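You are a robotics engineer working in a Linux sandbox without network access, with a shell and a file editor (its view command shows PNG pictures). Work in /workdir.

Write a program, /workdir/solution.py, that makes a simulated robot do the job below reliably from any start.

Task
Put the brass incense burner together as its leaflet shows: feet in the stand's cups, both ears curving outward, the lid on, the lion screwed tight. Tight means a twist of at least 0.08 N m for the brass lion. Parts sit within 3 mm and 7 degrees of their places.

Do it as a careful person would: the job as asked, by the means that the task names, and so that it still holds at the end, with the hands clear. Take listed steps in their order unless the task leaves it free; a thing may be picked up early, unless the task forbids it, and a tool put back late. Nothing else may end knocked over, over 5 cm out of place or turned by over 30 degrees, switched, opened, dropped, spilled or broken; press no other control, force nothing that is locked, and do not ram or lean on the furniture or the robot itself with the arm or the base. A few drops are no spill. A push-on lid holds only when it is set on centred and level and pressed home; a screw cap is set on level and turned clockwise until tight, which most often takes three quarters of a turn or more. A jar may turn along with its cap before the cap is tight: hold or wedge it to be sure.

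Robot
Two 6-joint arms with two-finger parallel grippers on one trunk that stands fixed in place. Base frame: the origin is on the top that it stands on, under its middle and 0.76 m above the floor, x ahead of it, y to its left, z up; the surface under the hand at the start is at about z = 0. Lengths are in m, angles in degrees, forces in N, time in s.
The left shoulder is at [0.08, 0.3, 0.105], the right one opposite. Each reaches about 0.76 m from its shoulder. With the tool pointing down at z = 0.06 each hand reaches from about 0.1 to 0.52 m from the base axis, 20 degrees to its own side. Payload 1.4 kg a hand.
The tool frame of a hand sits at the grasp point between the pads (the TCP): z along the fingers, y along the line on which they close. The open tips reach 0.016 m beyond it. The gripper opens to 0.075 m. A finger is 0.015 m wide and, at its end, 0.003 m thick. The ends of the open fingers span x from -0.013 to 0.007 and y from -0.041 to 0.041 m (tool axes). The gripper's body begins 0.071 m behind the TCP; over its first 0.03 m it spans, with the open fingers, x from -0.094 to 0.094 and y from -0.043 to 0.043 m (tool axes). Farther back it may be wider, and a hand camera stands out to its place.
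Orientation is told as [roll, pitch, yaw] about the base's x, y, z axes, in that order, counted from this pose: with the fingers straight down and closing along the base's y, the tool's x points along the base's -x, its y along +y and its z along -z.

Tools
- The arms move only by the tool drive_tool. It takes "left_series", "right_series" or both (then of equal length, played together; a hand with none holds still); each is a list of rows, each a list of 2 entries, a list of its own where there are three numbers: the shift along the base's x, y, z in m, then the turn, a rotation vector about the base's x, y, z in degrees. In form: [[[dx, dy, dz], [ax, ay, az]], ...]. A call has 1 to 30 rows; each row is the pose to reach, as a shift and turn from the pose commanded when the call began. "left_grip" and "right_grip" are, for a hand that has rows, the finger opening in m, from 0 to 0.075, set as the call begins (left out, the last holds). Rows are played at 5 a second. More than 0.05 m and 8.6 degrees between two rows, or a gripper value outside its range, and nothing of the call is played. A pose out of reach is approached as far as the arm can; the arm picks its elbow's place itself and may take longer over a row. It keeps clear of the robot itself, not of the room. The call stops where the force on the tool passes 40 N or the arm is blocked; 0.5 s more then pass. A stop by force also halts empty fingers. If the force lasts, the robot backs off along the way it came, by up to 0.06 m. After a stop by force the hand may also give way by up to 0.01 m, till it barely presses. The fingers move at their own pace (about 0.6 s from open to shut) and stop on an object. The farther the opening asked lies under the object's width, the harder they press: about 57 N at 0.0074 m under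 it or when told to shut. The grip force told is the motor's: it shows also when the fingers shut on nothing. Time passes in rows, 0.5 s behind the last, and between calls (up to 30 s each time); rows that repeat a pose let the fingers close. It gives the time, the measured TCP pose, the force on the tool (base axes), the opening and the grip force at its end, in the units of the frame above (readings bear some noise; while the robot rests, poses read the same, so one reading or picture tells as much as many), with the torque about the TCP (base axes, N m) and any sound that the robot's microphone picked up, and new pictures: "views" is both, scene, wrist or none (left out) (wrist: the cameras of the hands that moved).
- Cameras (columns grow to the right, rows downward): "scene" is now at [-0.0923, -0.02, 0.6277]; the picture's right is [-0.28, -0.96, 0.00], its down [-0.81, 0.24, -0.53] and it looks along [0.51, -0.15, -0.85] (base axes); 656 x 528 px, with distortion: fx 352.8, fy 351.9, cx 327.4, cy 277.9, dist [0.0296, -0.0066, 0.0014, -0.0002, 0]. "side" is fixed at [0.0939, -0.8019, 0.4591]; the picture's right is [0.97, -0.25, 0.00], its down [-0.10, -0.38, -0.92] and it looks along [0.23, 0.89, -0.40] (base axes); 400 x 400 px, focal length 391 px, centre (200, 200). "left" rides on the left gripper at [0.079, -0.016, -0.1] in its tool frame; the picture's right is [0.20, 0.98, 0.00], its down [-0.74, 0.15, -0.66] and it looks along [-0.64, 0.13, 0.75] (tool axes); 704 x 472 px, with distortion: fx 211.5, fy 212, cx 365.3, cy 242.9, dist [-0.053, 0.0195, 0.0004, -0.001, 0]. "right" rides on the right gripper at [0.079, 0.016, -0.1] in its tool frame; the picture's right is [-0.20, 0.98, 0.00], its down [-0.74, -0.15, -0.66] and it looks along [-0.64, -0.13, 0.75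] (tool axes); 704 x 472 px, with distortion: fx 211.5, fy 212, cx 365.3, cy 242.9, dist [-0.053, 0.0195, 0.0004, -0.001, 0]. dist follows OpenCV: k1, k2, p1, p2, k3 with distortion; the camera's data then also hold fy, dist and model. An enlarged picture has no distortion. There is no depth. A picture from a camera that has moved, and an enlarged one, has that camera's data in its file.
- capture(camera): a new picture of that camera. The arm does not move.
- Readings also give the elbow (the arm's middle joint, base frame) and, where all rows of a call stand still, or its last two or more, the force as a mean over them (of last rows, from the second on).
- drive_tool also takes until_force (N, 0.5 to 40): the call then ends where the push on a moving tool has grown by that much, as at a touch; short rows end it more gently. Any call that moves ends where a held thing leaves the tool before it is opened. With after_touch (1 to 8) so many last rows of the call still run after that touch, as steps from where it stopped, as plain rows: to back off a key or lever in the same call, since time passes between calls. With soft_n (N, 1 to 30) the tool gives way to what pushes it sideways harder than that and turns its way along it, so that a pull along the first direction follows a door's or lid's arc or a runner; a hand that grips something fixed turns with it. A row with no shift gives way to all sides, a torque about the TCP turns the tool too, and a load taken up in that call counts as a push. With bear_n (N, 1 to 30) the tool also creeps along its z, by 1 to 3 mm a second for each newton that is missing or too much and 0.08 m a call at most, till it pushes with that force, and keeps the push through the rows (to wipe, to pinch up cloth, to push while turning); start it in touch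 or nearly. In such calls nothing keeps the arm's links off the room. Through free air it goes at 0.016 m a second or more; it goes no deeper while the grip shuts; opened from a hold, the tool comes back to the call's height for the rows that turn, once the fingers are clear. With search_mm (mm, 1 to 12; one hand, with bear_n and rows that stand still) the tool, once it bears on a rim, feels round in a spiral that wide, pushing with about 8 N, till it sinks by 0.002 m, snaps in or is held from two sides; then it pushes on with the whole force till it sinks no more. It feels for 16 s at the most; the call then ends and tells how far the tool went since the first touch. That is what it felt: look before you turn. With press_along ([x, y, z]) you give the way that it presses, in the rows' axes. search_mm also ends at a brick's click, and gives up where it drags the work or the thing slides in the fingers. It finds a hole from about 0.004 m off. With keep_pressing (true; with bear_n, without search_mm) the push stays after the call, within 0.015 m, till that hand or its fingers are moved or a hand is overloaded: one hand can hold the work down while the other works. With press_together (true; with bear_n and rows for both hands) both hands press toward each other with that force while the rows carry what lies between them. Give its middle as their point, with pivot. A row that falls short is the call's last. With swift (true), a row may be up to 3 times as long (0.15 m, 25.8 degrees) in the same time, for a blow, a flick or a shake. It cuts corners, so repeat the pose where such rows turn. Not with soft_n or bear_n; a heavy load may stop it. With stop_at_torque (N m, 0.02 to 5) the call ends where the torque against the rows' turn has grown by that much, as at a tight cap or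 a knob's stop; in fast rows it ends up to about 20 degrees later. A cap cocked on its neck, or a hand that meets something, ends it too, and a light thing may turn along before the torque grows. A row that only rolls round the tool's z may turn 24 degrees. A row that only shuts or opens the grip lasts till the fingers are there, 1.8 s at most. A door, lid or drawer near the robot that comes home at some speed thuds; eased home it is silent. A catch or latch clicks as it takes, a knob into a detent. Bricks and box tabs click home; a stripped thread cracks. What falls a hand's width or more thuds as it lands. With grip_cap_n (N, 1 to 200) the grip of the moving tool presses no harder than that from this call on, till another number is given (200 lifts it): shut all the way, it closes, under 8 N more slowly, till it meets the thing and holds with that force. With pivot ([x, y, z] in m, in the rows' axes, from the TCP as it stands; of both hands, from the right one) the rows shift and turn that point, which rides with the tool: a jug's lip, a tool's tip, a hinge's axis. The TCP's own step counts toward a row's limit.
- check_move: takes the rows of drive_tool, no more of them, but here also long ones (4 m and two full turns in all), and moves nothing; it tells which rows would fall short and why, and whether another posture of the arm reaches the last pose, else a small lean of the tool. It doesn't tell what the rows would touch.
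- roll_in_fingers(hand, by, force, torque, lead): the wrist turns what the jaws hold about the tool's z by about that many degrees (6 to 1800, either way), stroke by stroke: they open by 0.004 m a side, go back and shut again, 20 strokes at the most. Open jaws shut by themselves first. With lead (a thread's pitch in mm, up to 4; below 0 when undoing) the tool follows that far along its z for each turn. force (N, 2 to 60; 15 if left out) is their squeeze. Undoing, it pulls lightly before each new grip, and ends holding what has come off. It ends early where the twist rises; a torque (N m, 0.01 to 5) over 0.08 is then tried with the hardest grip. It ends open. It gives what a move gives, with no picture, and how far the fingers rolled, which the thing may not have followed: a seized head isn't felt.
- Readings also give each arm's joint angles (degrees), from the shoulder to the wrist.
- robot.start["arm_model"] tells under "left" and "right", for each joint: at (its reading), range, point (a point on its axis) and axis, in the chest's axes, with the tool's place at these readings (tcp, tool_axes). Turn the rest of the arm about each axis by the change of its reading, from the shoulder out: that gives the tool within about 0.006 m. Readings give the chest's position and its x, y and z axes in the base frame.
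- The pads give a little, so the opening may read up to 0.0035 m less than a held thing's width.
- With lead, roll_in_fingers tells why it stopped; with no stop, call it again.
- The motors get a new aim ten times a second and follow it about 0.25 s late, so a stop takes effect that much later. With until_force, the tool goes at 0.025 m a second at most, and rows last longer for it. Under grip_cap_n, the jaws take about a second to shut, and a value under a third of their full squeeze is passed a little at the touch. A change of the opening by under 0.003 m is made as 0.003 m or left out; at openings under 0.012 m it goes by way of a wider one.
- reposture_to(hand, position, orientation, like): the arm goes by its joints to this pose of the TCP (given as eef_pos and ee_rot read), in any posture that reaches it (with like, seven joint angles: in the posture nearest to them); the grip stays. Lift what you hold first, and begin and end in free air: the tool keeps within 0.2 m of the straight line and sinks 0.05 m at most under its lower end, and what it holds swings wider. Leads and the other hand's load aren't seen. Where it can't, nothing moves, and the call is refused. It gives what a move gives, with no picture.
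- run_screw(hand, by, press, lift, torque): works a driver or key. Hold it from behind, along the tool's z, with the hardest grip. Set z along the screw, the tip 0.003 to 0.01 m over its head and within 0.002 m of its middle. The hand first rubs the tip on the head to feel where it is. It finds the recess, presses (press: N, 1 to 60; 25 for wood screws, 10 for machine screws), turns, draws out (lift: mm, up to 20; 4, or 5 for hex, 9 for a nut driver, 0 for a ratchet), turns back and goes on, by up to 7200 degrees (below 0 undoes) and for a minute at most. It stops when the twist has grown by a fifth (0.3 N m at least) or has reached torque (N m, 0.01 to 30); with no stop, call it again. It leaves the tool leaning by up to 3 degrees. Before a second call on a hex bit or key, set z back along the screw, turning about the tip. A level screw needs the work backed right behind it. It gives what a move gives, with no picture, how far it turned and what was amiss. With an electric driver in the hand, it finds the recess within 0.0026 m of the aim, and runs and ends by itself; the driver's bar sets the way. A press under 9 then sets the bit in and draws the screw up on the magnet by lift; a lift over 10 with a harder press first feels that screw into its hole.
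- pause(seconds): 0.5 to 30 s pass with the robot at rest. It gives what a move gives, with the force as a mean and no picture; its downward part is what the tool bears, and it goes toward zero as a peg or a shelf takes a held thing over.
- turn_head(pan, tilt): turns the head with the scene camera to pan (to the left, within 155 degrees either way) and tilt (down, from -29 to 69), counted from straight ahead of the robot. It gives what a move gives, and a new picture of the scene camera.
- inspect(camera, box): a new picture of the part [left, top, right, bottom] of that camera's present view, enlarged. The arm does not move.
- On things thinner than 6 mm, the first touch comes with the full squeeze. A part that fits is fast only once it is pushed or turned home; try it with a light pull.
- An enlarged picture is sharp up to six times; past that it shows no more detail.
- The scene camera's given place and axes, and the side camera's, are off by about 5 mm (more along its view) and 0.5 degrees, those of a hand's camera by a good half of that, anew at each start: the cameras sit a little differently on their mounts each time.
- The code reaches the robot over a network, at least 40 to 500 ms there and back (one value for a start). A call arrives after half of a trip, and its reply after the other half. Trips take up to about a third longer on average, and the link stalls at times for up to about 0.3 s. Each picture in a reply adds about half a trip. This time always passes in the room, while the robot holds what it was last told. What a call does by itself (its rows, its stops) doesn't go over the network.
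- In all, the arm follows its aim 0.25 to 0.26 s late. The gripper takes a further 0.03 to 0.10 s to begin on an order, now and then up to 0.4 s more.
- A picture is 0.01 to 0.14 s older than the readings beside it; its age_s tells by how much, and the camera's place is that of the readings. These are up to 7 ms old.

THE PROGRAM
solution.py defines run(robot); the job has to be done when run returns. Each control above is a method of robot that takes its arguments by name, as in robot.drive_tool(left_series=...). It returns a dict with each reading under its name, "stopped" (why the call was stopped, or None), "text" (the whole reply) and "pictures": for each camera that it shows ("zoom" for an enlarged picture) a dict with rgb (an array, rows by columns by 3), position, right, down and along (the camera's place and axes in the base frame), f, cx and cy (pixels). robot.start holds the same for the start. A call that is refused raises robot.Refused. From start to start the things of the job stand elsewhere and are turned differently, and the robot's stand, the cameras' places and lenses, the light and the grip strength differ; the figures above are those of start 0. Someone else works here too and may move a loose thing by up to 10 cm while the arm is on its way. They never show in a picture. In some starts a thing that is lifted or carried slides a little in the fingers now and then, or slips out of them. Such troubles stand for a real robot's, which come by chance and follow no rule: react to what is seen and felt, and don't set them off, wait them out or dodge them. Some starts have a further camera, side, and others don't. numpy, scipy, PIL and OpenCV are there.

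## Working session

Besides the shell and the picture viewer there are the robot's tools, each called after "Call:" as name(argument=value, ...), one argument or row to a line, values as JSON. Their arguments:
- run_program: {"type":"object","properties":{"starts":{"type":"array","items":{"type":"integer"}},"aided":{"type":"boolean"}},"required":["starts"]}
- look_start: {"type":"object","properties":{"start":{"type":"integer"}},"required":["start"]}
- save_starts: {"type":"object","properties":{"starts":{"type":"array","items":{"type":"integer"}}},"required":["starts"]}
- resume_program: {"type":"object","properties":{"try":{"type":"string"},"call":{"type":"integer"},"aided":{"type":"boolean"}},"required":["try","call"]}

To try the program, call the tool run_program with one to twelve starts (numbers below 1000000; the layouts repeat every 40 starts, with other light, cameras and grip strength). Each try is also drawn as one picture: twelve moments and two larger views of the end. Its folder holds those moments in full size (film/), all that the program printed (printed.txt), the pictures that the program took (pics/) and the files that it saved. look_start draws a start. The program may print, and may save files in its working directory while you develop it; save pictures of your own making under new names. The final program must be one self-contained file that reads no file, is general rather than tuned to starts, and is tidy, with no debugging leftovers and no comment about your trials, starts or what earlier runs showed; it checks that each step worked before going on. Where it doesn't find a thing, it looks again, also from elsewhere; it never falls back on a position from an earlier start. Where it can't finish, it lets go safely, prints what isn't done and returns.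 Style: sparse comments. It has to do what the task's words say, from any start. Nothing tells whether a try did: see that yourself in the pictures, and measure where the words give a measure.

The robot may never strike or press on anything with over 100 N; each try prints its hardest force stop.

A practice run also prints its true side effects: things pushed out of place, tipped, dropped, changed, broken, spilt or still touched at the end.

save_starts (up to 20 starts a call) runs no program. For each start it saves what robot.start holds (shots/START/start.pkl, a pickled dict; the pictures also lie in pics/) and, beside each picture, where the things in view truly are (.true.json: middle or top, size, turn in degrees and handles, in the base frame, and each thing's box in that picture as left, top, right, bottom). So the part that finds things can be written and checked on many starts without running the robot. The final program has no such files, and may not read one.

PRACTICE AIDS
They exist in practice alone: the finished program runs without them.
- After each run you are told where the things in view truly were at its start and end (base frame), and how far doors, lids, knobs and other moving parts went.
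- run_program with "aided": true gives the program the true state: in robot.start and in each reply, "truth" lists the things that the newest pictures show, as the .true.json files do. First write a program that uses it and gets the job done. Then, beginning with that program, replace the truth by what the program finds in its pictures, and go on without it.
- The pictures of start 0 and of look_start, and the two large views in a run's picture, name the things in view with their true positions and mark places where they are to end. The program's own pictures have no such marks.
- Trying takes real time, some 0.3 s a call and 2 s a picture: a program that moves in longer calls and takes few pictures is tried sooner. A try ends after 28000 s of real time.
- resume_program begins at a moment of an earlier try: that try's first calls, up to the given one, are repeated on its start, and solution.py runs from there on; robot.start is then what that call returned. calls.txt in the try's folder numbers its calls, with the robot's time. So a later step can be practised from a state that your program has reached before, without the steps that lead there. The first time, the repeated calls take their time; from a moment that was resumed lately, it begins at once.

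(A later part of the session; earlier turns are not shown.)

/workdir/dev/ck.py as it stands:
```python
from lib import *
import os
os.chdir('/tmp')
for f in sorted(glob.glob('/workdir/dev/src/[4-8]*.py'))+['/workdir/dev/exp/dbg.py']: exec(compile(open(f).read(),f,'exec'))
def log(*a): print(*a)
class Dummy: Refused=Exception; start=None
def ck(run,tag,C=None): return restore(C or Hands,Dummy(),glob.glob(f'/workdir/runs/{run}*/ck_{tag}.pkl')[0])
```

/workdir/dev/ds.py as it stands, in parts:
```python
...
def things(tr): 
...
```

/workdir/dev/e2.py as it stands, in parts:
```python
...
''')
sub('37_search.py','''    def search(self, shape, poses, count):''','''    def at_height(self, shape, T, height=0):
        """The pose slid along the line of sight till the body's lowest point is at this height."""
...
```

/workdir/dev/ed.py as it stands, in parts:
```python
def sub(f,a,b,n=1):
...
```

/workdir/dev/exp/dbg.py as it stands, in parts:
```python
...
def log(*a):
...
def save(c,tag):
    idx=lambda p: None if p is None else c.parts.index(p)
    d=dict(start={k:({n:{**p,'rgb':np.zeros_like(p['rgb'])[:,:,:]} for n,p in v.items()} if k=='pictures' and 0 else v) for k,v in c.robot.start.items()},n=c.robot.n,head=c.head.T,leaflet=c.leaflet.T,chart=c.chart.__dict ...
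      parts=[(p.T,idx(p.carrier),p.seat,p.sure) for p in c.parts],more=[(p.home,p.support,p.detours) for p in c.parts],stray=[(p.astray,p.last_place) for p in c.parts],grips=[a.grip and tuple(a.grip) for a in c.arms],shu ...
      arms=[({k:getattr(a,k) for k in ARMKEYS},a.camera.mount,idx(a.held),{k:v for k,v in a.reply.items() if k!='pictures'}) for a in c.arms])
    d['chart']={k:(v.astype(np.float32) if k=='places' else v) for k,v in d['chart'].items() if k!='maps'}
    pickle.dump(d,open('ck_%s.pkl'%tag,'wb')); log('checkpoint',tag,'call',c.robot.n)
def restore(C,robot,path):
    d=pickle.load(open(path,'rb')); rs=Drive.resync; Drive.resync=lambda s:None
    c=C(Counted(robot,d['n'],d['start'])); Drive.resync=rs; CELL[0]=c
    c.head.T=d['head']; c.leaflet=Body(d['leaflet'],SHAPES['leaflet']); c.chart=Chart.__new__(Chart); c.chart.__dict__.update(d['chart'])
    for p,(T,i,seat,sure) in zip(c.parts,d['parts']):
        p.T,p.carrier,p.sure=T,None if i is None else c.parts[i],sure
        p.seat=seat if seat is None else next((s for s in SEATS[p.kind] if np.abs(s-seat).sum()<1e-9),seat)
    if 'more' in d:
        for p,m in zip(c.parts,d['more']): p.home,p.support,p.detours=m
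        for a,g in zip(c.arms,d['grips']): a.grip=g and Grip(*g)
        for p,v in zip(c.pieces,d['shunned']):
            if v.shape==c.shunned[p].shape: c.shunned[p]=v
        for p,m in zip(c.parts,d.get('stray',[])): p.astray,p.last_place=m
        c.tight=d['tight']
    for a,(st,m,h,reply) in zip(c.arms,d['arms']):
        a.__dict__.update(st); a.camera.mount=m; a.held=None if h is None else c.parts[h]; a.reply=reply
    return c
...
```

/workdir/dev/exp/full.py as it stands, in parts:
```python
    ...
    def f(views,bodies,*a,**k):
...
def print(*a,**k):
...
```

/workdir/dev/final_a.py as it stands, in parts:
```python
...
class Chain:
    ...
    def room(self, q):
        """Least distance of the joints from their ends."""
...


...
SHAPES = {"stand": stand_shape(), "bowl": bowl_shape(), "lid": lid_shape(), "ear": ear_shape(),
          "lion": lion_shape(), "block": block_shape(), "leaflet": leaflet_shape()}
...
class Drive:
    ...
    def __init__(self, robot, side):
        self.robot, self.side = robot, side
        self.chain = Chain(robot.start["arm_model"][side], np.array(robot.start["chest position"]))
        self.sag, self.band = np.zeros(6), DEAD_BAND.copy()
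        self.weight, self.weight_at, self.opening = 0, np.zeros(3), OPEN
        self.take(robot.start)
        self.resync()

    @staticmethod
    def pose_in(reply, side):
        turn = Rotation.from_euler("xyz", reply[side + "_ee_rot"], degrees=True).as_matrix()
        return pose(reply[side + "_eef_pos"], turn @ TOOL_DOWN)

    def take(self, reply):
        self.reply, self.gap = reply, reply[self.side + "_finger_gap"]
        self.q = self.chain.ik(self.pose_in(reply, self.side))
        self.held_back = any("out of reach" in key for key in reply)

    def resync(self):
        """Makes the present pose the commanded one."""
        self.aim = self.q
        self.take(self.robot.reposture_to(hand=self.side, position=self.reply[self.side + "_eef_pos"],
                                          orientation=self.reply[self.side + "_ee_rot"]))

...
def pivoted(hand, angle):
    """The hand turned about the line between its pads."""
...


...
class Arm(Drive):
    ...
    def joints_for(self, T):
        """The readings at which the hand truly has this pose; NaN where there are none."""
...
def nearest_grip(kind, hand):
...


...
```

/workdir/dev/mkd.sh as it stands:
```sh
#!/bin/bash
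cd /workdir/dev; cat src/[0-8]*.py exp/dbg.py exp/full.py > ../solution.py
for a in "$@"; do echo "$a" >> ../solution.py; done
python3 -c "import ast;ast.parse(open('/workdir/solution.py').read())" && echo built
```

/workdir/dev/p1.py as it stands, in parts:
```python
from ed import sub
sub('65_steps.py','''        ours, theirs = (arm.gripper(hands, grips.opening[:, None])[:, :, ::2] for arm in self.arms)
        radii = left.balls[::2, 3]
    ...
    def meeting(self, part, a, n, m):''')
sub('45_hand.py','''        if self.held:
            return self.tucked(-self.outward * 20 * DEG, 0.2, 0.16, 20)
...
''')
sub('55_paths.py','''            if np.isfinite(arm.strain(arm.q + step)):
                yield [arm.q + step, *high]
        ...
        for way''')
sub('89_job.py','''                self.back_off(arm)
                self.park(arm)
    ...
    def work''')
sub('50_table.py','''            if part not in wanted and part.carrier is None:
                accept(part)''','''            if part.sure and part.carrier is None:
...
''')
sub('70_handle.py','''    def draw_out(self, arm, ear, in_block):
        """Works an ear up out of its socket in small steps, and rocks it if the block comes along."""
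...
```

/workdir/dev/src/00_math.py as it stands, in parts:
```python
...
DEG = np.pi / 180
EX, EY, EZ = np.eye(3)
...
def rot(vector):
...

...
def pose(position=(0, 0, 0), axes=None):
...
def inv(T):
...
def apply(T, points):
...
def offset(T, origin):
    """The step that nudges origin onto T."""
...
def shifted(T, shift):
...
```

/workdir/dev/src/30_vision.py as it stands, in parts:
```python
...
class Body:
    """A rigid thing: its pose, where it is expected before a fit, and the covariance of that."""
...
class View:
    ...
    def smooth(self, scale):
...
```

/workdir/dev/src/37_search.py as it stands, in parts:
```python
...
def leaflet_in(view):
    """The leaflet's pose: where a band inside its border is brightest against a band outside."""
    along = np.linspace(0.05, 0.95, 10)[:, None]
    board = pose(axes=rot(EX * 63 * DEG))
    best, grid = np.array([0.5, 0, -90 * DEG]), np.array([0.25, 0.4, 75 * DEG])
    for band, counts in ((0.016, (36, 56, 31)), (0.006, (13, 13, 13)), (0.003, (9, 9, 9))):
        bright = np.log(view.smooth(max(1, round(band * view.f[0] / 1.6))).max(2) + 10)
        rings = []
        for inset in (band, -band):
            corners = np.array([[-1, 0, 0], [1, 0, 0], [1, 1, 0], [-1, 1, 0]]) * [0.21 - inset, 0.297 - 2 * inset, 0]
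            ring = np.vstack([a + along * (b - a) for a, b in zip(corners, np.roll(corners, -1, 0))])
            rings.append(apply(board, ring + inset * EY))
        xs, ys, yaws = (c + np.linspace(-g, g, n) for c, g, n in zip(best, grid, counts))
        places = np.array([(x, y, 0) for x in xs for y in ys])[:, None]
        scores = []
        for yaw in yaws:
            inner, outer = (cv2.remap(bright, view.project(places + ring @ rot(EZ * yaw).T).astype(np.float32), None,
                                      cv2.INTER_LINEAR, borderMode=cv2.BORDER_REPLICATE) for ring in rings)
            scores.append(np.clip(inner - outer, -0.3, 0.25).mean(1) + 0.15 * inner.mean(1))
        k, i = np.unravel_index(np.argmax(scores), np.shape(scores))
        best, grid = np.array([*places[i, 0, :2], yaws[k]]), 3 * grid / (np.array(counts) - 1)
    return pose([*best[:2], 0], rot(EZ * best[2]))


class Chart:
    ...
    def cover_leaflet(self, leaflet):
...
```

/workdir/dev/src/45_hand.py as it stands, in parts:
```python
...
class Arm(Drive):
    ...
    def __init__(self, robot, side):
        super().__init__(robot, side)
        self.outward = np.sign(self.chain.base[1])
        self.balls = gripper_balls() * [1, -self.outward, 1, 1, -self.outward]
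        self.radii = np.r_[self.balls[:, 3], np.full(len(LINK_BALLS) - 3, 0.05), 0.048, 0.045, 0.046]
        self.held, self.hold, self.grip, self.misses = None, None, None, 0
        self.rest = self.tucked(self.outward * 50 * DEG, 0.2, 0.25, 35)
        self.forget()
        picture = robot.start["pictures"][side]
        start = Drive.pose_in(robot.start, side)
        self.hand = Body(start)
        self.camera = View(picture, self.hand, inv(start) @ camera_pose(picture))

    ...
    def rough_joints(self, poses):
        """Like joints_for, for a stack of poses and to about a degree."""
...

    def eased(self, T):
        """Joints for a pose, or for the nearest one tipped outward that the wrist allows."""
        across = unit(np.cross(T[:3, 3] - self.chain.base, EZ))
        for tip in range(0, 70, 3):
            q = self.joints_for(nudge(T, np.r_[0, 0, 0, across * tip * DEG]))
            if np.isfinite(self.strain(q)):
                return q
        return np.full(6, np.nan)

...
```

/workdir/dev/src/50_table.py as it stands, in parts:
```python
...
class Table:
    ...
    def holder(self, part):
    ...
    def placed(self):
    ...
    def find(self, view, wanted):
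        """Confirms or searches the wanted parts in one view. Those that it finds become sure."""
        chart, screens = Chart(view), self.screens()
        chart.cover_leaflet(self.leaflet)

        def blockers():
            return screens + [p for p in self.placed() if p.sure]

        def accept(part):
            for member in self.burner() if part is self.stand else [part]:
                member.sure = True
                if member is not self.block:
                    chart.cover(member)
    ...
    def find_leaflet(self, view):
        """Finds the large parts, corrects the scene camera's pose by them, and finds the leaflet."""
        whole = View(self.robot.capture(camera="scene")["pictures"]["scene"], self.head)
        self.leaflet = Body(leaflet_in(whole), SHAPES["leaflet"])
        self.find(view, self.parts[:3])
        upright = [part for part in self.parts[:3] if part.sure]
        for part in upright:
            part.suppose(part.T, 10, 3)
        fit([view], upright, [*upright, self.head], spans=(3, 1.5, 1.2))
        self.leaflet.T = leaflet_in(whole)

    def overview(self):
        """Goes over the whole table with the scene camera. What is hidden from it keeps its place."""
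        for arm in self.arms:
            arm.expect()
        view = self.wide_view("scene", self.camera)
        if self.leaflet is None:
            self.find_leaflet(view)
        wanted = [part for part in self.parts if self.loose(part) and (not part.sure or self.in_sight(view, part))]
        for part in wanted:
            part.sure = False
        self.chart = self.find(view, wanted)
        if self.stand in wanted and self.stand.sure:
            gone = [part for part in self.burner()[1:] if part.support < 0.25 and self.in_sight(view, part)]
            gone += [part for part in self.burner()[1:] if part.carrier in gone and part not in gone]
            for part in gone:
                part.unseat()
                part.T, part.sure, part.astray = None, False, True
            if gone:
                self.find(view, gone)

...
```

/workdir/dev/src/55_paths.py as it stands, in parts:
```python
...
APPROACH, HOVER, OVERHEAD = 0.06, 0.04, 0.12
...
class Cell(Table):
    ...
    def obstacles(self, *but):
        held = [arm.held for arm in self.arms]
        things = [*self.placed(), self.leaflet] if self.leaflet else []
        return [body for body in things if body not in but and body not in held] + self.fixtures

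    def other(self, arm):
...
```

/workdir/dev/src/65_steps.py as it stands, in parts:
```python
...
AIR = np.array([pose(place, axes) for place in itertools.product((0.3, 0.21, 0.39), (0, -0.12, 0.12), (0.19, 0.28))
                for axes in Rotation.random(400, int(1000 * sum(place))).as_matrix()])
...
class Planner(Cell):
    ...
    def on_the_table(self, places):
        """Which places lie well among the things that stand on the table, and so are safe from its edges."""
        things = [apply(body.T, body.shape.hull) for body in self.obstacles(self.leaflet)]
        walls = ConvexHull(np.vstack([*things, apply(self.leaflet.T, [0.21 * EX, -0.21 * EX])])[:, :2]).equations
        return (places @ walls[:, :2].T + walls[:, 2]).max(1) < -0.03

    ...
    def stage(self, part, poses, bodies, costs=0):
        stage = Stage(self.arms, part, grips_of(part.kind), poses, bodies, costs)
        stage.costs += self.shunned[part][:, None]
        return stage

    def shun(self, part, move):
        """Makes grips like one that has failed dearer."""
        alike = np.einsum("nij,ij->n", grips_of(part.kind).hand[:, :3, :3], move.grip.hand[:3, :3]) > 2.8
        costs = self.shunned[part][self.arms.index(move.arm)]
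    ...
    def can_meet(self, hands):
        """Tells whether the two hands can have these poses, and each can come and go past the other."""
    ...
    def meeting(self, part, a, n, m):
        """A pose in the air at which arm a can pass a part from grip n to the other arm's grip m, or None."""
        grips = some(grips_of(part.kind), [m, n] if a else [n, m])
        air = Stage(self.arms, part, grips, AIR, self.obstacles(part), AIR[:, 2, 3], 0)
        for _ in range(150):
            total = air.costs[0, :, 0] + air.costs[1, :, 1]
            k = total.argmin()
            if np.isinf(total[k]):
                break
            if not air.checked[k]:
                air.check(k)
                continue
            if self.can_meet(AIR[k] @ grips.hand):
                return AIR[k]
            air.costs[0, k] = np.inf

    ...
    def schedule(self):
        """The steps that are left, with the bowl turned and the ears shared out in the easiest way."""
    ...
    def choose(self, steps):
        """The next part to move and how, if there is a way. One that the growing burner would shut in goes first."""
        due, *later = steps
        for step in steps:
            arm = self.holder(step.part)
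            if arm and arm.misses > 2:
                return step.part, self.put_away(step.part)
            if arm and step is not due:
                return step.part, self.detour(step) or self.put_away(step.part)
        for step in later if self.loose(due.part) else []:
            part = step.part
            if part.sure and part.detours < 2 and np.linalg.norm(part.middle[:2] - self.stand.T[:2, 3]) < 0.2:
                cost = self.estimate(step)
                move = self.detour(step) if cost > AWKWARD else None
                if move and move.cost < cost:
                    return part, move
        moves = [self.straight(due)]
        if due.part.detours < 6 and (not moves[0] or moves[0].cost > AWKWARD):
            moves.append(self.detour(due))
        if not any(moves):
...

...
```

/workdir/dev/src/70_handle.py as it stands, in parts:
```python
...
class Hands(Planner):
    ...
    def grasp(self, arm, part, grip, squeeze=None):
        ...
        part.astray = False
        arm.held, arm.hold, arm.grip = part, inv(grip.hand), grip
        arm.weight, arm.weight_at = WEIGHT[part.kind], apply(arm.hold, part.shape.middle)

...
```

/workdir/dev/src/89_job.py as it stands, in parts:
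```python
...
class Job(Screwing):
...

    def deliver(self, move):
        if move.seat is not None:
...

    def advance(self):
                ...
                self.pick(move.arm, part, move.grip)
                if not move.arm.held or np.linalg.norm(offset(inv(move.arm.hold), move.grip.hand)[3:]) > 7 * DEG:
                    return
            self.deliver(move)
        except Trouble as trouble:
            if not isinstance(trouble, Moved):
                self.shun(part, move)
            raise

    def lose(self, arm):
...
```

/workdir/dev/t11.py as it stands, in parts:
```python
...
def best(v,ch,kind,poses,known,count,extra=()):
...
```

```bash
cd /workdir/dev; cat > /tmp/e1.py <<'E'
from ed import sub
sub('37_search.py','''    """The leaflet's pose: where a band inside its border is brightest against a band outside."""
''','''    """The leaflet, where a band inside its border is brightest against a band outside; None if it is not seen."""
''')
sub('37_search.py','''    for band, counts in ((0.016, (36, 56, 31)), (0.006, (13, 13, 13)), (0.003, (9, 9, 9))):
        bright = np.log(view.smooth(max(1, round(band * view.f[0] / 1.6))).max(2) + 10)
        rings = []
''','''    blank = cv2.morphologyEx(np.log(view.smooth(1).max(2) + 10), cv2.MORPH_CLOSE, np.ones((15, 15)))
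    for band, counts in ((0.016, (36, 56, 31)), (0.006, (13, 13, 13)), (0.003, (9, 9, 9))):
        bright, rings = cv2.GaussianBlur(blank - np.median(blank), (0, 0), band * view.f[0] / 2), []
''')
sub('37_search.py','''    return pose([*best[:2], 0], rot(EZ * best[2]))
''','''    if np.max(scores) > 0.105:
        return Body(pose([*best[:2], 0], rot(EZ * best[2])), SHAPES["leaflet"])
''')
sub('50_table.py','''        chart.cover_leaflet(self.leaflet)
''','''        if self.leaflet:
            chart.cover_leaflet(self.leaflet)
''')
sub('50_table.py','''        self.leaflet = Body(leaflet_in(whole), SHAPES["leaflet"])
''','''        self.leaflet = leaflet_in(whole)
''')
sub('50_table.py','''        self.leaflet.T = leaflet_in(whole)
''','''        self.leaflet = leaflet_in(whole)
''')
sub('50_table.py','''        if self.leaflet is None:
''','''        if self.chart is None:
''')
sub('55_paths.py','''        things = [*self.placed(), self.leaflet] if self.leaflet else []
        return [body for body in things if body not in but and body not in held] + self.fixtures
''','''        things = [*self.placed(), self.leaflet]
        return [body for body in things if body and body not in but and body not in held] + self.fixtures
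''')
sub('65_steps.py','''        walls = ConvexHull(np.vstack([*things, apply(self.leaflet.T, [0.21 * EX, -0.21 * EX])])[:, :2]).equations
''','''        if self.leaflet:
            things.append(apply(self.leaflet.T, [0.21 * EX, -0.21 * EX]))
        walls = ConvexHull(np.vstack(things)[:, :2]).equations
''')
sub('45_hand.py','''    def eased(self, T):''','''    def can_bring(self, poses):
        """Tells to which of these poses the load can be lowered, held just as it is."""
        hands = poses @ inv(self.hold)
        return np.min([self.chain.room(self.rough_joints(T)) for T in (hands, shifted(hands, HOVER * EZ))], 0) > 2 * DEG

    def eased(self, T):''')
sub('45_hand.py','''self.held, self.hold, self.grip, self.misses = None, None, None, 0''','''self.held, self.hold, self.grip, self.misses, self.setbacks = None, None, None, 0, 0''')
sub('65_steps.py','''        stage.costs += self.shunned[part][:, None]
        return stage
''','''        stage.costs += self.shunned[part][:, None]
        if arm := self.holder(part):
            beyond = ~arm.can_bring(stage.poses)
            stage.costs[self.arms.index(arm), beyond, nearest_grip(part.kind, inv(arm.hold))] = np.inf
        return stage
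''')
sub('65_steps.py','''            if self.can_meet(AIR[k] @ grips.hand):
                return AIR[k]
''','''            if self.can_meet([AIR[k] @ (inv(arm.hold) if arm.held else T) for arm, T in zip(self.arms, grips.hand)]):
                return AIR[k]
''')
sub('65_steps.py','''            if arm and step is not due:''','''            if arm and (step is not due or arm.setbacks > 2):''')
sub('70_handle.py','''        arm.held, arm.hold, arm.grip = part, inv(grip.hand), grip
''','''        arm.held, arm.hold, arm.grip, arm.setbacks = part, inv(grip.hand), grip, 0
''')
sub('89_job.py','''                if not move.arm.held or np.linalg.norm(offset(inv(move.arm.hold), move.grip.hand)[3:]) > 7 * DEG:
                    return
''','''                if not self.as_planned(move):
                    return
''')
sub('89_job.py','''                self.shun(part, move)
''','''                self.shun(part, move)
                move.arm.setbacks += 1
''')
sub('89_job.py','''    def deliver(self, move):''','''    @staticmethod
    def as_planned(move):
        """Tells whether the part has come into the hand in a way that suits the rest of the move."""
        arm = move.arm
        return (arm.held and np.linalg.norm(offset(inv(arm.hold), move.grip.hand)[3:]) < 7 * DEG
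                and arm.can_bring(move.target[None])[0])

    def deliver(self, move):''')
E
PYTHONPATH=. python3 /tmp/e1.py; sed -i "s/leaflet=c.leaflet.T,/leaflet=c.leaflet and c.leaflet.T,/; s/c.leaflet=Body(d\['leaflet'\],SHAPES\['leaflet'\]);/c.leaflet=None if d['leaflet'] is None else Body(d['leaflet'],SHAPES['leaflet']);/" exp/dbg.py; cat exp/full.py; grep -n "class Body" -A22 src/30_vision.py; cat summ.py
```

```text
import traceback
def tl(H): return '%.0f'%(np.sign(-H[2,0]+1e-9)*np.arccos(np.clip(-H[2,2],-1,1))/DEG)
def describe(m,P):
    s='%.1f %s w%.0f z%.0f t%s>%s'%(m.cost,m.arm.side[0],m.grip.width/MM,apply(m.grip.hand,PAD)[2]/MM,tl(P@m.grip.hand),tl(m.target@m.grip.hand))
    return s+(' PASS@%s'%(m.target[:3,3]*100).round().astype(int) if m.taken else '' if m.seat is not None else ' DOWN %s'%(m.target[:2,3]*100).round())
_tinit=Trouble.__init__
def tinit(self,*a):
    _tinit(self,*a); log('TROUBLE',*a,'@','<'.join(f.name for f in traceback.extract_stack()[-2:-7:-1]))
Trouble.__init__=tinit
def wrapm(C,name,pre=None,post=None):
    f=getattr(C,name)
    def g(self,*a,**k):
        if pre: pre(self,*a,**k)
        t0=time.process_time(); r=f(self,*a,**k)
        if post: post(self,r,time.process_time()-t0,*a,**k)
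        return r
    setattr(C,name,g)
NCK=[0]
_glance=Table.glance
def glance(self,arm):
    global fit
    f0=fit; S=[]
    def f(views,bodies,*a,**k):
        r=f0(views,bodies,*a,**k); S.append('%s%s%.2f'%(next(n for n in SHAPES if SHAPES[n] is bodies[0].shape)[:3],'W' if views[0].body is arm.hand else 'S',max(r.values(),default=-1))); return r
    fit=f; t0=time.process_time()
    try: _glance(self,arm)
    finally: fit=f0; log('  glance',arm.side[0],*S,'%.1fs'%(time.process_time()-t0))
Table.glance=glance
def ckpt(self,*a,**k):
    NCK[0]+=1; save(self,'%02d'%NCK[0])
wrapm(Job,'advance',ckpt); wrapm(Job,'screw',ckpt)
wrapm(Job,'choose',None,lambda c,r,t,steps: log('MOVE',r[0].kind,describe(r[1],r[0].T) if r[1] else 'none - -','%.0fs'%t))
for nm in ('stand_up','shove','find_load','calibrate','hand_over','put_down','seat','withdraw','let_go','lose','draw_out','enter','leave'):
    wrapm(Job,nm,lambda c,*a,nm=nm,**k: log(nm,*[x.side for x in a if isinstance(x,Arm)],*['%s t%.0f %.0f..%.0f'%(x.arm.side,x.tilt/DEG,x.low/DEG,x.high/DEG) for x in a if isinstance(x,Sweep)]))
wrapm(Job,'search',lambda c,w: w and log('search',*[p.kind for p in w]))
wrapm(Job,'grasp',None,lambda c,r,t,arm,part,grip,*a: log('  grasp',part.kind,'gap %.1f of %.1f'%(arm.gap/MM,grip.width/MM)))
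wrapm(Job,'lower',None,lambda c,r,t,arm,carrier,seat,drift: log('  lower',r,offset(arm.held.T,carrier.T@seat)/U))
wrapm(Job,'align',None,lambda c,r,t,arm,carrier,seat,h: log('  align',offset(arm.held.T,shifted(carrier.T@seat,h*EZ))/U))
wrapm(Part,'sit',None,lambda p,r,t: (p.kind!='lion' or not r) and log('  sit',p.kind,r,offset(inv(p.carrier.T)@p.T,min(SEATS[p.kind],key=lambda s:np.abs(s-inv(p.carrier.T)@p.T).sum()))/U))
wrapm(Job,'stroke',None,lambda c,r,t,sw,angle,sq,push: log('  stroke %.0f push %d'%(angle/DEG,push)))
wrapm(Job,'watch_lion',None,lambda c,r,t,arm: log('  lion head %.0f yaw %.1f vents %.1f gap %.2f sup %.2f'%(c.heading/DEG,yaw_of(c.lion.T)/DEG,wrap(r,VENT_ANGLE)/DEG,c.lion.seat[2,3]/MM-KNOB_TOP,c.lion.support),'true',tyaw(c,'lion'),tyaw(c,'lid'),'%.1fs'%t))
def tyaw(c,n):
    T=c.robot.last.get('truth') or []
    T=T['things'] if isinstance(T,dict) else T
    return next((t['yaw'] for t in T if t['name'].endswith(n)),None)
wrapm(Arm,'set_grip',None,lambda a,r,t,g,**k: g==0 and log('   shut',a.side,'%.1f'%(a.gap/MM),a.reply[a.side+'_grasp_force']))
wrapm(Job,'travel',None,lambda c,r,t,a,*x,**k: a.held and log('   carried gap %.1f'%(a.gap/MM)))
_run=run
def run(robot):
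    global Job
    resume=globals().get('RESUME')
    if resume:
        J=Job; c=restore(J,robot,resume); NCK[0]=50; return again(c)
    R=Counted(robot)
    try: _run(R)
    except BaseException:
        log('CRASH',traceback.format_exc()); raise
    finally: log('END calls',R.n,'cpu %.0f'%time.process_time(),CELL[0] and CELL[0].undone())
def again(job):
    mishaps=(Trouble, job.robot.Refused)
    once=[1] if not globals().get('SURVEY') else []; sv=job.survey
    def survey():
        if once: once.pop()
        else: sv()
    job.survey=survey
    for attempt in range(globals().get('ATTEMPTS',20)):
        try:
            if attempt: job.withdraw()
            job.work(); break
        except mishaps as trouble: print("Trying again:", trouble)
    log('END calls',job.robot.n,job.undone())
_withdraw=Job.withdraw
def withdraw(self):
    import sys
    e=PRINTED and PRINTED[-1]
    if e and not isinstance(e,Trouble): log('CRASH caught',''.join(traceback.format_exception(e)))
    PRINTED.clear(); _withdraw(self)
Job.withdraw=withdraw
PRINTED=[]; _print=print
def print(*a,**k):
    PRINTED.extend(x for x in a if isinstance(x,Exception)); _print(*a,**k)
5:class Body:
6-    """A rigid thing: its pose, where it is expected before a fit, and the covariance of that."""
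7-
8-    def __init__(self, T, shape=None, spread=None):
9-        self.shape = shape
10-        self.expect(T, spread)
11-
12-    def expect(self, T, spread):
13-        self.T, self.expected, self.doubt = T, T, spread
14-
15-
16-class Rider:
17-    """A shape that goes wherever a body goes."""
18-
19-    def __init__(self, body, shape):
20-        self.body, self.shape = body, shape
21-
22-    @property
23-    def T(self):
24-        return self.body.T
25-
26-
27-def doubt(xy, z, tilt, yaw):
import sys,glob,re
for d in sorted(glob.glob('/workdir/runs/%s_start*'%sys.argv[1]),key=lambda s:(s.split('/')[-1][:3],int(s.split('start')[1]))):
    L=open(d+'/log.txt').read().splitlines(); out=[]
    print('==',d.split('/')[-1],L[-1][:90], 'strokes',sum('stroke' in l and 'TROUBLE' not in l for l in L),'enters',sum(' enter ' in l for l in L))
    print('   ',' '.join(l.split()[2][:4]+l.split()[3]+l.split()[4]+('P' if 'PASS' in l else 'D' if 'DOWN' in l else '') for l in L if ' MOVE ' in l))
    for l in L:
        if 'TROUBLE' in l: print('   ',re.sub(r'<g\b|<play|look<look','',l).replace('; the commanded pose is now the measured one','')[:170])
        elif ('NOTE' in l and 'out of reach' not in l and 'inspect' not in l) or 'CRASH' in l or 'search' in l or 'lower False' in l or re.search(r'sit \w+ False',l): print('   ',l[:120])
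        elif 'FAIL' in l: print('   ',l.split('hand')[0])
        elif ' look ' in l and 'hold' in l:
            v=[float(x) for x in re.findall(r'-?\d+\.\d*',l.split('hold')[1].split(']')[0])]
            if sum(x*x for x in v[:3])>3**2 or sum(x*x for x in v[3:])>7**2: print('   ',' '.join(l.split()[:6]),l.split('hand')[0].split()[-1],'hold',v)
```

```bash
cd /workdir/dev; export OMP_NUM_THREADS=1 OPENBLAS_NUM_THREADS=1; awk 'length>120{print FILENAME": "FNR}' src/*; cat > t84.py <<'E'
from ck import *
for run,tag in (('047_start39','05'),('047_start39','03')):
    c=ck(run,tag,Job); t0=time.time(); steps=c.schedule(); p,m=c.choose(steps); print(p.kind,m.cost,m.arm.side,time.time()-t0)
    a=m.arm; a.held,a.hold,a.grip=p,inv(m.grip.hand),m.grip; p.T=shifted(p.T,0.04*EZ)
    for ang in (0,3,6,-3,-6):
        a.hold=pivoted(np.eye(4),ang*DEG)@inv(m.grip.hand)
        p2,m2=c.choose(c.schedule()); print(ang,c.as_planned(m),a.chain.room(a.joints_for(m.target@inv(a.hold)))/DEG,'->',m2.cost,m2.seat is not None,bool(m2.taken),a.chain.room(a.joints_for(m2.target@inv(a.hold)))/DEG)
E
ls ../runs/047_start39/ck*; grep MOVE ../runs/047_start39/log.txt; python3 t84.py; ./mkd.sh ATTEMPTS=12
```

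```text
../runs/047_start39/ck_01.pkl
../runs/047_start39/ck_02.pkl
../runs/047_start39/ck_03.pkl
../runs/047_start39/ck_04.pkl
../runs/047_start39/ck_05.pkl
../runs/047_start39/ck_06.pkl
../runs/047_start39/ck_07.pkl
../runs/047_start39/ck_08.pkl
  50 MOVE bowl 0.6 l w58 z98 t52>52 2s
 161 MOVE ear 0.0 r w30 z57 t50>52 2s
 254 MOVE ear 9.3 r w30 z57 t50>-51 PASS@[ 39 -12  19] 3s
 346 MOVE ear 4.6 l w11 z8 t-85>56 PASS@[39 12 19] 0s
 391 MOVE ear 0.1 r w30 z57 t-62>44 0s
 465 MOVE lid 0.3 l w22 z38 t36>36 2s
 534 MOVE lion 1.5 l w23 z4 t4>100 1s
ear 0.08476763624082773 right 17.593263864517212
0 True 38.55488982648069 -> 0.08476763624082773 True False 38.55488982648069
3 True 42.34213377262291 -> 0.08476763624082773 True False 42.34213377262291
6 True 46.25399542843562 -> 0.1028258160288838 True False 46.25399542843562
-3 True 34.86260245338826 -> 0.08476763624082773 True False 34.86260245338826
-6 True 31.238975284626193 -> 0.13424731926102965 True False 31.238975284626193
ear 9.28235868128465 right 20.768614768981934
0 True 21.38141491790402 -> 9.259285404828857 False True 21.38141491790402
3 True 20.713711064394772 -> 9.259285404828857 False True 20.713711064394772
6 True 19.988010145588387 -> 9.394786280814273 False True 19.988010145588387
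-3 True 21.98189467145676 -> 9.259285404828857 False True 21.98189467145676
-6 True 22.50207451467598 -> 9.398222995965865 False True 22.50207451467598
built
```

```bash
cd /workdir/dev; export OMP_NUM_THREADS=1 OPENBLAS_NUM_THREADS=1; sed -i "s/(('047_start39','05'),('047_start39','03'))/(('047_start39','07'),)/" t84.py; python3 t84.py
```

```text
lion 1.510988367626502 left 1.2698874473571777
0 True 7.149094197412379 -> 0.9557449532323102 True False 7.149094197412379
3 False -3.563458999476959 -> 6.086874433568059 False False 38.083126397520246
6 False -13.998303305487559 -> 10.736727700320772 False False 27.02280390652752
-3 True 16.74620501463931 -> 0.9557449532323102 True False 16.74620501463931
-6 True 18.70733588126588 -> 0.9557449532323102 True False 18.70733588126588
```

Call:
run_program(
  starts=[70,71,72,73,74,75,76,77,78,79,114,119],
  aided=true,
)

```text
start 70: the program ran to its end; ended at 1955 s after 864 calls; force stops 0; side effects: none; picture: runs/050_start70/film.png
truly, at the start (base frame, m): burner stand middle [0.186, 0.005, 0.017], turned 75.0 degrees; burner bowl middle [0.412, -0.139, 0.052], turned -78.0 degrees; burner lid middle [0.253, 0.158, 0.025], turned -108.0 degrees; burner ear middle [0.469, 0.02, 0.053], turned 52.0 degrees; burner ear middle [0.524, -0.022, 0.053], turned 52.0 degrees; brass lion middle [0.377, 0.077, 0.01], turned 102.0 degrees; burner leaflet middle [0.523, 0.183, 0.133], turned -45.0 degrees; wooden ear block middle [0.487, -0.013, 0.014], turned -38.0 degrees; sweets box leaflet middle [0.637, 0.397, 0.133], turned 135.0 degrees; dining chair middle [0.526, -0.242, -0.342], turned -132.0 degrees
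truly, at the end (base frame, m): burner stand middle [0.186, 0.005, 0.017], turned 75.0 degrees; burner bowl middle [0.186, 0.006, 0.078], turned 74.0 degrees; burner lid middle [0.187, 0.006, 0.148], turned 157.0 degrees; burner ear middle [0.166, -0.064, 0.128], turned -106.0 degrees; burner ear middle [0.206, 0.075, 0.128], turned 74.0 degrees; brass lion middle [0.187, 0.004, 0.189], turned 177.0 degrees
Trying again: the bowl is not where it was expected
The burner is assembled.

start 71: the program ran to its end; ended at 1359 s after 561 calls; force stops 0; side effects: none; picture: runs/050_start71/film.png
truly, at the start (base frame, m): burner stand middle [0.293, 0.016, 0.017], turned -48.0 degrees; burner bowl middle [0.281, -0.187, 0.052], turned -65.0 degrees; burner lid middle [0.306, 0.186, 0.025], turned -48.0 degrees; burner ear middle [0.17, 0.006, 0.012], turned -160.0 degrees; burner ear middle [0.505, -0.064, 0.053], turned 14.0 degrees; brass lion middle [0.203, 0.142, 0.01], turned 117.0 degrees; burner leaflet middle [0.522, 0.183, 0.133], turned -45.0 degrees; wooden ear block middle [0.482, -0.034, 0.014], turned -76.0 degrees; sweets box leaflet middle [0.637, 0.397, 0.133], turned 135.0 degrees; dining chair middle [0.526, -0.242, -0.342], turned -132.0 degrees
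truly, at the end (base frame, m): burner stand middle [0.293, 0.016, 0.017], turned -48.0 degrees; burner bowl middle [0.293, 0.016, 0.078], turned 71.0 degrees; burner lid middle [0.293, 0.017, 0.148], turned -154.0 degrees; burner ear middle [0.27, -0.053, 0.128], turned -109.0 degrees; burner ear middle [0.316, 0.085, 0.128], turned 71.0 degrees; brass lion middle [0.293, 0.019, 0.189], turned -5.0 degrees
Trying again: stopped in row 11 (left hand): the held thing left the tool; the commanded pose is now the measured one
The burner is assembled.

start 72: the program ran to its end; ended at 1313 s after 724 calls; force stops 0; side effects: none; picture: runs/050_start72/film.png
truly, at the start (base frame, m): burner stand middle [0.256, 0.073, 0.017], turned -39.0 degrees; burner bowl middle [0.339, -0.106, 0.052], turned -48.0 degrees; burner lid middle [0.315, 0.18, 0.025], turned -45.0 degrees; burner ear middle [0.355, 0.121, 0.012], turned -31.0 degrees; burner ear middle [0.545, -0.064, 0.053], turned 76.0 degrees; brass lion middle [0.185, -0.033, 0.01], turned -119.0 degrees; burner leaflet middle [0.527, 0.188, 0.133], turned -46.0 degrees; wooden ear block middle [0.507, -0.07, 0.014], turned -14.0 degrees; sweets box leaflet middle [0.637, 0.397, 0.133], turned 135.0 degrees; dining chair middle [0.526, -0.242, -0.342], turned -132.0 degrees
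truly, at the end (base frame, m): burner stand middle [0.256, 0.073, 0.017], turned -39.0 degrees; burner bowl middle [0.256, 0.073, 0.078], turned 81.0 degrees; burner lid middle [0.256, 0.074, 0.148], turned 168.0 degrees; burner ear middle [0.244, 0.002, 0.128], turned -99.0 degrees; burner ear middle [0.267, 0.145, 0.128], turned 81.0 degrees; brass lion middle [0.256, 0.072, 0.189], turned -175.0 degrees; burner leaflet middle [0.527, 0.188, 0.133], turned -46.0 degrees
Trying again: the ear is not where it was expected
Trying again: the ear is not where it was expected
Trying again: the ear is not where it was expected
Trying again: the ear is not where it was expected
The burner is assembled.

start 73: the program ran to its end; ended at 1694 s after 789 calls; force stops 0; side effects: none; picture: runs/050_start73/film.png
truly, at the start (base frame, m): burner stand middle [0.181, 0.023, 0.017], turned 87.0 degrees; burner bowl middle [0.432, -0.139, 0.052], turned -40.0 degrees; burner lid middle [0.327, 0.103, 0.025], turned 32.0 degrees; burner ear middle [0.451, 0.046, 0.053], turned 33.0 degrees; burner ear middle [0.489, -0.013, 0.053], turned 33.0 degrees; brass lion middle [0.32, -0.014, 0.023], turned -65.0 degrees; burner leaflet middle [0.522, 0.183, 0.133], turned -45.0 degrees; wooden ear block middle [0.458, 0.008, 0.014], turned -57.0 degrees; sweets box leaflet middle [0.637, 0.397, 0.133], turned 135.0 degrees; dining chair middle [0.526, -0.242, -0.342], turned -132.0 degrees
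truly, at the end (base frame, m): burner stand middle [0.181, 0.023, 0.017], turned 87.0 degrees; burner bowl middle [0.182, 0.023, 0.078], turned 86.0 degrees; burner lid middle [0.181, 0.022, 0.148], turned -113.0 degrees; burner ear middle [0.177, -0.049, 0.128], turned -94.0 degrees; burner ear middle [0.186, 0.096, 0.128], turned 86.0 degrees; brass lion middle [0.181, 0.021, 0.189], turned -178.0 degrees
The burner is assembled.

start 74: the program ran to its end; ended at 1409 s after 631 calls; force stops 0; side effects: none; picture: runs/050_start74/film.png
truly, at the start (base frame, m): burner stand middle [0.128, -0.074, 0.017], turned -40.0 degrees; burner bowl middle [0.337, -0.199, 0.052], turned -57.0 degrees; burner lid middle [0.235, 0.083, 0.025], turned -140.0 degrees; burner ear middle [0.415, -0.072, 0.053], turned 44.0 degrees; burner ear middle [0.463, -0.123, 0.053], turned 44.0 degrees; brass lion middle [0.313, -0.004, 0.01], turned -12.0 degrees; sweets box leaflet middle [0.567, 0.326, 0.133], turned 135.0 degrees; wooden ear block middle [0.428, -0.108, 0.014], turned -46.0 degrees; burner leaflet middle [0.682, 0.034, 0.134], turned 38.0 degrees; dining chair middle [0.455, -0.313, -0.342], turned -132.0 degrees
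truly, at the end (base frame, m): burner stand middle [0.128, -0.074, 0.017], turned -40.0 degrees; burner bowl middle [0.129, -0.075, 0.078], turned 79.0 degrees; burner lid middle [0.128, -0.075, 0.148], turned 66.0 degrees; burner ear middle [0.142, -0.003, 0.128], turned 79.0 degrees; burner ear middle [0.115, -0.146, 0.128], turned -101.0 degrees; brass lion middle [0.13, -0.075, 0.189], turned -70.0 degrees; lotus seed dish middle [0.541, 0.562, 0.023], turned 145.0 degrees; sweets box leaflet middle [0.567, 0.326, 0.133], turned 135.0 degrees
Trying again: stopped in row 8 (right hand): the held thing left the tool; the commanded pose is now the measured one
Trying again: stopped in row 4 (left hand): the held thing left the tool; the commanded pose is now the measured one
The burner is assembled.

start 75: the program ran to its end; ended at 1680 s after 856 calls; force stops 0; side effects: none; picture: runs/050_start75/film.png
truly, at the start (base frame, m): burner stand middle [0.191, 0.0, 0.017], turned 7.0 degrees; burner bowl middle [0.391, -0.111, 0.052], turned -82.0 degrees; burner lid middle [0.294, 0.117, 0.025], turned -13.0 degrees; burner ear middle [0.512, 0.004, 0.053], turned 42.0 degrees; burner ear middle [0.558, -0.049, 0.053], turned 42.0 degrees; brass lion middle [0.239, 0.191, 0.01], turned 71.0 degrees; burner leaflet middle [0.522, 0.183, 0.133], turned -45.0 degrees; wooden ear block middle [0.524, -0.032, 0.014], turned -48.0 degrees; sweets box leaflet middle [0.637, 0.397, 0.133], turned 135.0 degrees; dining chair middle [0.526, -0.242, -0.342], turned -132.0 degrees
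truly, at the end (base frame, m): burner stand middle [0.191, 0.0, 0.017], turned 7.0 degrees; burner bowl middle [0.19, 0.001, 0.078], turned -115.0 degrees; burner lid middle [0.19, 0.001, 0.148], turned -66.0 degrees; burner ear middle [0.16, -0.065, 0.128], turned -115.0 degrees; burner ear middle [0.221, 0.066, 0.128], turned 65.0 degrees; brass lion middle [0.191, 0.0, 0.189], turned -133.0 degrees
The burner is assembled.

start 76: the program ran to its end; ended at 1414 s after 740 calls; force stops 0; side effects: none; picture: runs/050_start76/film.png
truly, at the start (base frame, m): burner stand middle [0.332, 0.035, 0.017], turned -45.0 degrees; burner bowl middle [0.374, -0.155, 0.052], turned -66.0 degrees; burner lid middle [0.258, 0.16, 0.025], turned -145.0 degrees; burner ear middle [0.45, -0.029, 0.053], turned 61.0 degrees; burner ear middle [0.511, -0.063, 0.053], turned 61.0 degrees; brass lion middle [0.219, 0.005, 0.01], turned -22.0 degrees; burner leaflet middle [0.523, 0.184, 0.133], turned -45.0 degrees; wooden ear block middle [0.473, -0.059, 0.014], turned -29.0 degrees; sweets box leaflet middle [0.637, 0.397, 0.133], turned 135.0 degrees; dining chair middle [0.526, -0.242, -0.342], turned -132.0 degrees
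truly, at the end (base frame, m): burner stand middle [0.332, 0.035, 0.017], turned -45.0 degrees; burner bowl middle [0.333, 0.035, 0.078], turned 75.0 degrees; burner lid middle [0.332, 0.036, 0.148], turned 128.0 degrees; burner ear middle [0.352, 0.105, 0.128], turned 75.0 degrees; burner ear middle [0.314, -0.034, 0.128], turned -105.0 degrees; brass lion middle [0.331, 0.035, 0.189], turned 133.0 degrees
Trying again: stopped in row 12 (right hand): the held thing left the tool; the commanded pose is now the measured one
Trying again: the block has been moved
Trying again: the block has been moved
Trying again: the block has been moved
Trying again: stopped in row 5 (right hand): the held thing left the tool; the commanded pose is now the measured one
Trying again: stopped in row 30 (right hand): the held thing left the tool; the commanded pose is now the measured one
The burner is assembled.

start 77: the program ran to its end; ended at 1143 s after 592 calls; force stops 0; side effects: none; picture: runs/050_start77/film.png
truly, at the start (base frame, m): burner stand middle [0.173, -0.013, 0.017], turned 149.0 degrees; burner bowl middle [0.375, -0.171, 0.052], turned -20.0 degrees; burner lid middle [0.327, 0.049, 0.025], turned -27.0 degrees; burner ear middle [0.502, -0.021, 0.053], turned 16.0 degrees; burner ear middle [0.521, -0.088, 0.053], turned 16.0 degrees; brass lion middle [0.262, 0.134, 0.01], turned 34.0 degrees; burner leaflet middle [0.523, 0.184, 0.133], turned -45.0 degrees; wooden ear block middle [0.497, -0.058, 0.014], turned -74.0 degrees; sweets box leaflet middle [0.637, 0.397, 0.133], turned 135.0 degrees; dining chair middle [0.526, -0.242, -0.342], turned -132.0 degrees
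truly, at the end (base frame, m): burner stand middle [0.173, -0.013, 0.017], turned 149.0 degrees; burner bowl middle [0.173, -0.013, 0.078], turned -91.0 degrees; burner lid middle [0.174, -0.013, 0.148], turned 151.0 degrees; burner ear middle [0.172, -0.086, 0.128], turned -91.0 degrees; burner ear middle [0.175, 0.059, 0.128], turned 89.0 degrees; brass lion middle [0.176, -0.012, 0.189], turned -61.0 degrees
The burner is assembled.

start 78: the program ran to its end; ended at 1168 s after 515 calls; force stops 0; side effects: none; picture: runs/050_start78/film.png
truly, at the start (base frame, m): burner stand middle [0.297, 0.0, 0.017], turned -45.0 degrees; burner bowl middle [0.403, -0.174, 0.052], turned -31.0 degrees; burner lid middle [0.25, 0.165, 0.025], turned -38.0 degrees; burner ear middle [0.183, -0.096, 0.012], turned 149.0 degrees; burner ear middle [0.505, -0.063, 0.053], turned 47.0 degrees; brass lion middle [0.167, 0.065, 0.01], turned 1.0 degrees; wooden ear block middle [0.469, -0.05, 0.014], turned -43.0 degrees; burner leaflet middle [0.487, 0.148, 0.133], turned -45.0 degrees; sweets box leaflet middle [0.602, 0.362, 0.133], turned 135.0 degrees; dining chair middle [0.491, -0.277, -0.342], turned -132.0 degrees
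truly, at the end (base frame, m): burner stand middle [0.297, 0.0, 0.017], turned -45.0 degrees; burner bowl middle [0.297, 0.0, 0.078], turned 74.0 degrees; burner lid middle [0.296, -0.001, 0.148], turned -116.0 degrees; burner ear middle [0.277, -0.07, 0.128], turned -106.0 degrees; burner ear middle [0.317, 0.07, 0.128], turned 74.0 degrees; brass lion middle [0.295, -0.002, 0.189], turned 144.0 degrees
Trying again: there is no clear way for the right arm
The burner is assembled.

start 79: the program ran to its end; ended at 1403 s after 643 calls; force stops 0; side effects: none; picture: runs/050_start79/film.png
truly, at the start (base frame, m): burner stand middle [0.336, 0.058, 0.017], turned -41.0 degrees; burner bowl middle [0.305, -0.173, 0.052], turned -75.0 degrees; burner lid middle [0.187, 0.039, 0.025], turned -44.0 degrees; burner ear middle [0.41, -0.056, 0.053], turned 48.0 degrees; burner ear middle [0.462, -0.103, 0.053], turned 48.0 degrees; brass lion middle [0.206, 0.157, 0.01], turned -22.0 degrees; burner leaflet middle [0.522, 0.183, 0.133], turned -45.0 degrees; wooden ear block middle [0.426, -0.091, 0.014], turned -42.0 degrees; sweets box leaflet middle [0.637, 0.397, 0.133], turned 135.0 degrees; dining chair middle [0.526, -0.242, -0.342], turned -132.0 degrees
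truly, at the end (base frame, m): burner stand middle [0.336, 0.058, 0.017], turned -41.0 degrees; burner bowl middle [0.335, 0.059, 0.078], turned -161.0 degrees; burner lid middle [0.336, 0.059, 0.148], turned 177.0 degrees; burner ear middle [0.404, 0.081, 0.128], turned 19.0 degrees; burner ear middle [0.267, 0.036, 0.128], turned -161.0 degrees; brass lion middle [0.337, 0.061, 0.189], turned -37.0 degrees
Trying again: stopped in row 5 (right hand): the held thing left the tool; the commanded pose is now the measured one
Trying again: a pose is out of reach
Trying again: stopped in row 9 (left hand): the held thing left the tool; the commanded pose is now the measured one
The burner is assembled.

start 114: the program ran to its end; ended at 1799 s after 755 calls; force stops 0; side effects: none; picture: runs/050_start114/film.png
truly, at the start (base frame, m): burner stand middle [0.128, -0.074, 0.017], turned -40.0 degrees; burner bowl middle [0.337, -0.199, 0.052], turned -57.0 degrees; burner lid middle [0.235, 0.083, 0.025], turned -140.0 degrees; burner ear middle [0.415, -0.072, 0.053], turned 44.0 degrees; burner ear middle [0.463, -0.123, 0.053], turned 44.0 degrees; brass lion middle [0.313, -0.004, 0.01], turned -12.0 degrees; sweets box leaflet middle [0.567, 0.326, 0.133], turned 135.0 degrees; wooden ear block middle [0.428, -0.108, 0.014], turned -46.0 degrees; burner leaflet middle [0.682, 0.034, 0.134], turned 38.0 degrees; dining chair middle [0.455, -0.313, -0.342], turned -132.0 degrees
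truly, at the end (base frame, m): burner stand middle [0.128, -0.074, 0.017], turned -40.0 degrees; burner bowl middle [0.129, -0.074, 0.078], turned 79.0 degrees; burner lid middle [0.128, -0.074, 0.148], turned 61.0 degrees; burner ear middle [0.143, -0.003, 0.128], turned 79.0 degrees; burner ear middle [0.114, -0.145, 0.128], turned -101.0 degrees; brass lion middle [0.13, -0.074, 0.189], turned -68.0 degrees; lotus seed dish middle [0.541, 0.562, 0.023], turned 145.0 degrees; sweets box leaflet middle [0.567, 0.326, 0.133], turned 135.0 degrees
The burner is assembled.

start 119: the program ran to its end; ended at 1384 s after 636 calls; force stops 0; side effects: none; picture: runs/050_start119/film.png
truly, at the start (base frame, m): burner stand middle [0.336, 0.058, 0.017], turned -41.0 degrees; burner bowl middle [0.305, -0.173, 0.052], turned -75.0 degrees; burner lid middle [0.187, 0.039, 0.025], turned -44.0 degrees; burner ear middle [0.41, -0.056, 0.053], turned 48.0 degrees; burner ear middle [0.462, -0.103, 0.053], turned 48.0 degrees; brass lion middle [0.206, 0.157, 0.01], turned -22.0 degrees; burner leaflet middle [0.522, 0.183, 0.133], turned -45.0 degrees; wooden ear block middle [0.426, -0.091, 0.014], turned -42.0 degrees; sweets box leaflet middle [0.637, 0.397, 0.133], turned 135.0 degrees; dining chair middle [0.526, -0.242, -0.342], turned -132.0 degrees
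truly, at the end (base frame, m): burner stand middle [0.336, 0.058, 0.017], turned -41.0 degrees; burner bowl middle [0.335, 0.058, 0.078], turned -162.0 degrees; burner lid middle [0.336, 0.059, 0.148], turned 164.0 degrees; burner ear middle [0.267, 0.035, 0.128], turned -162.0 degrees; burner ear middle [0.404, 0.081, 0.128], turned 18.0 degrees; brass lion middle [0.334, 0.057, 0.189], turned 139.0 degrees
Trying again: a pose is out of reach
The burner is assembled.
```

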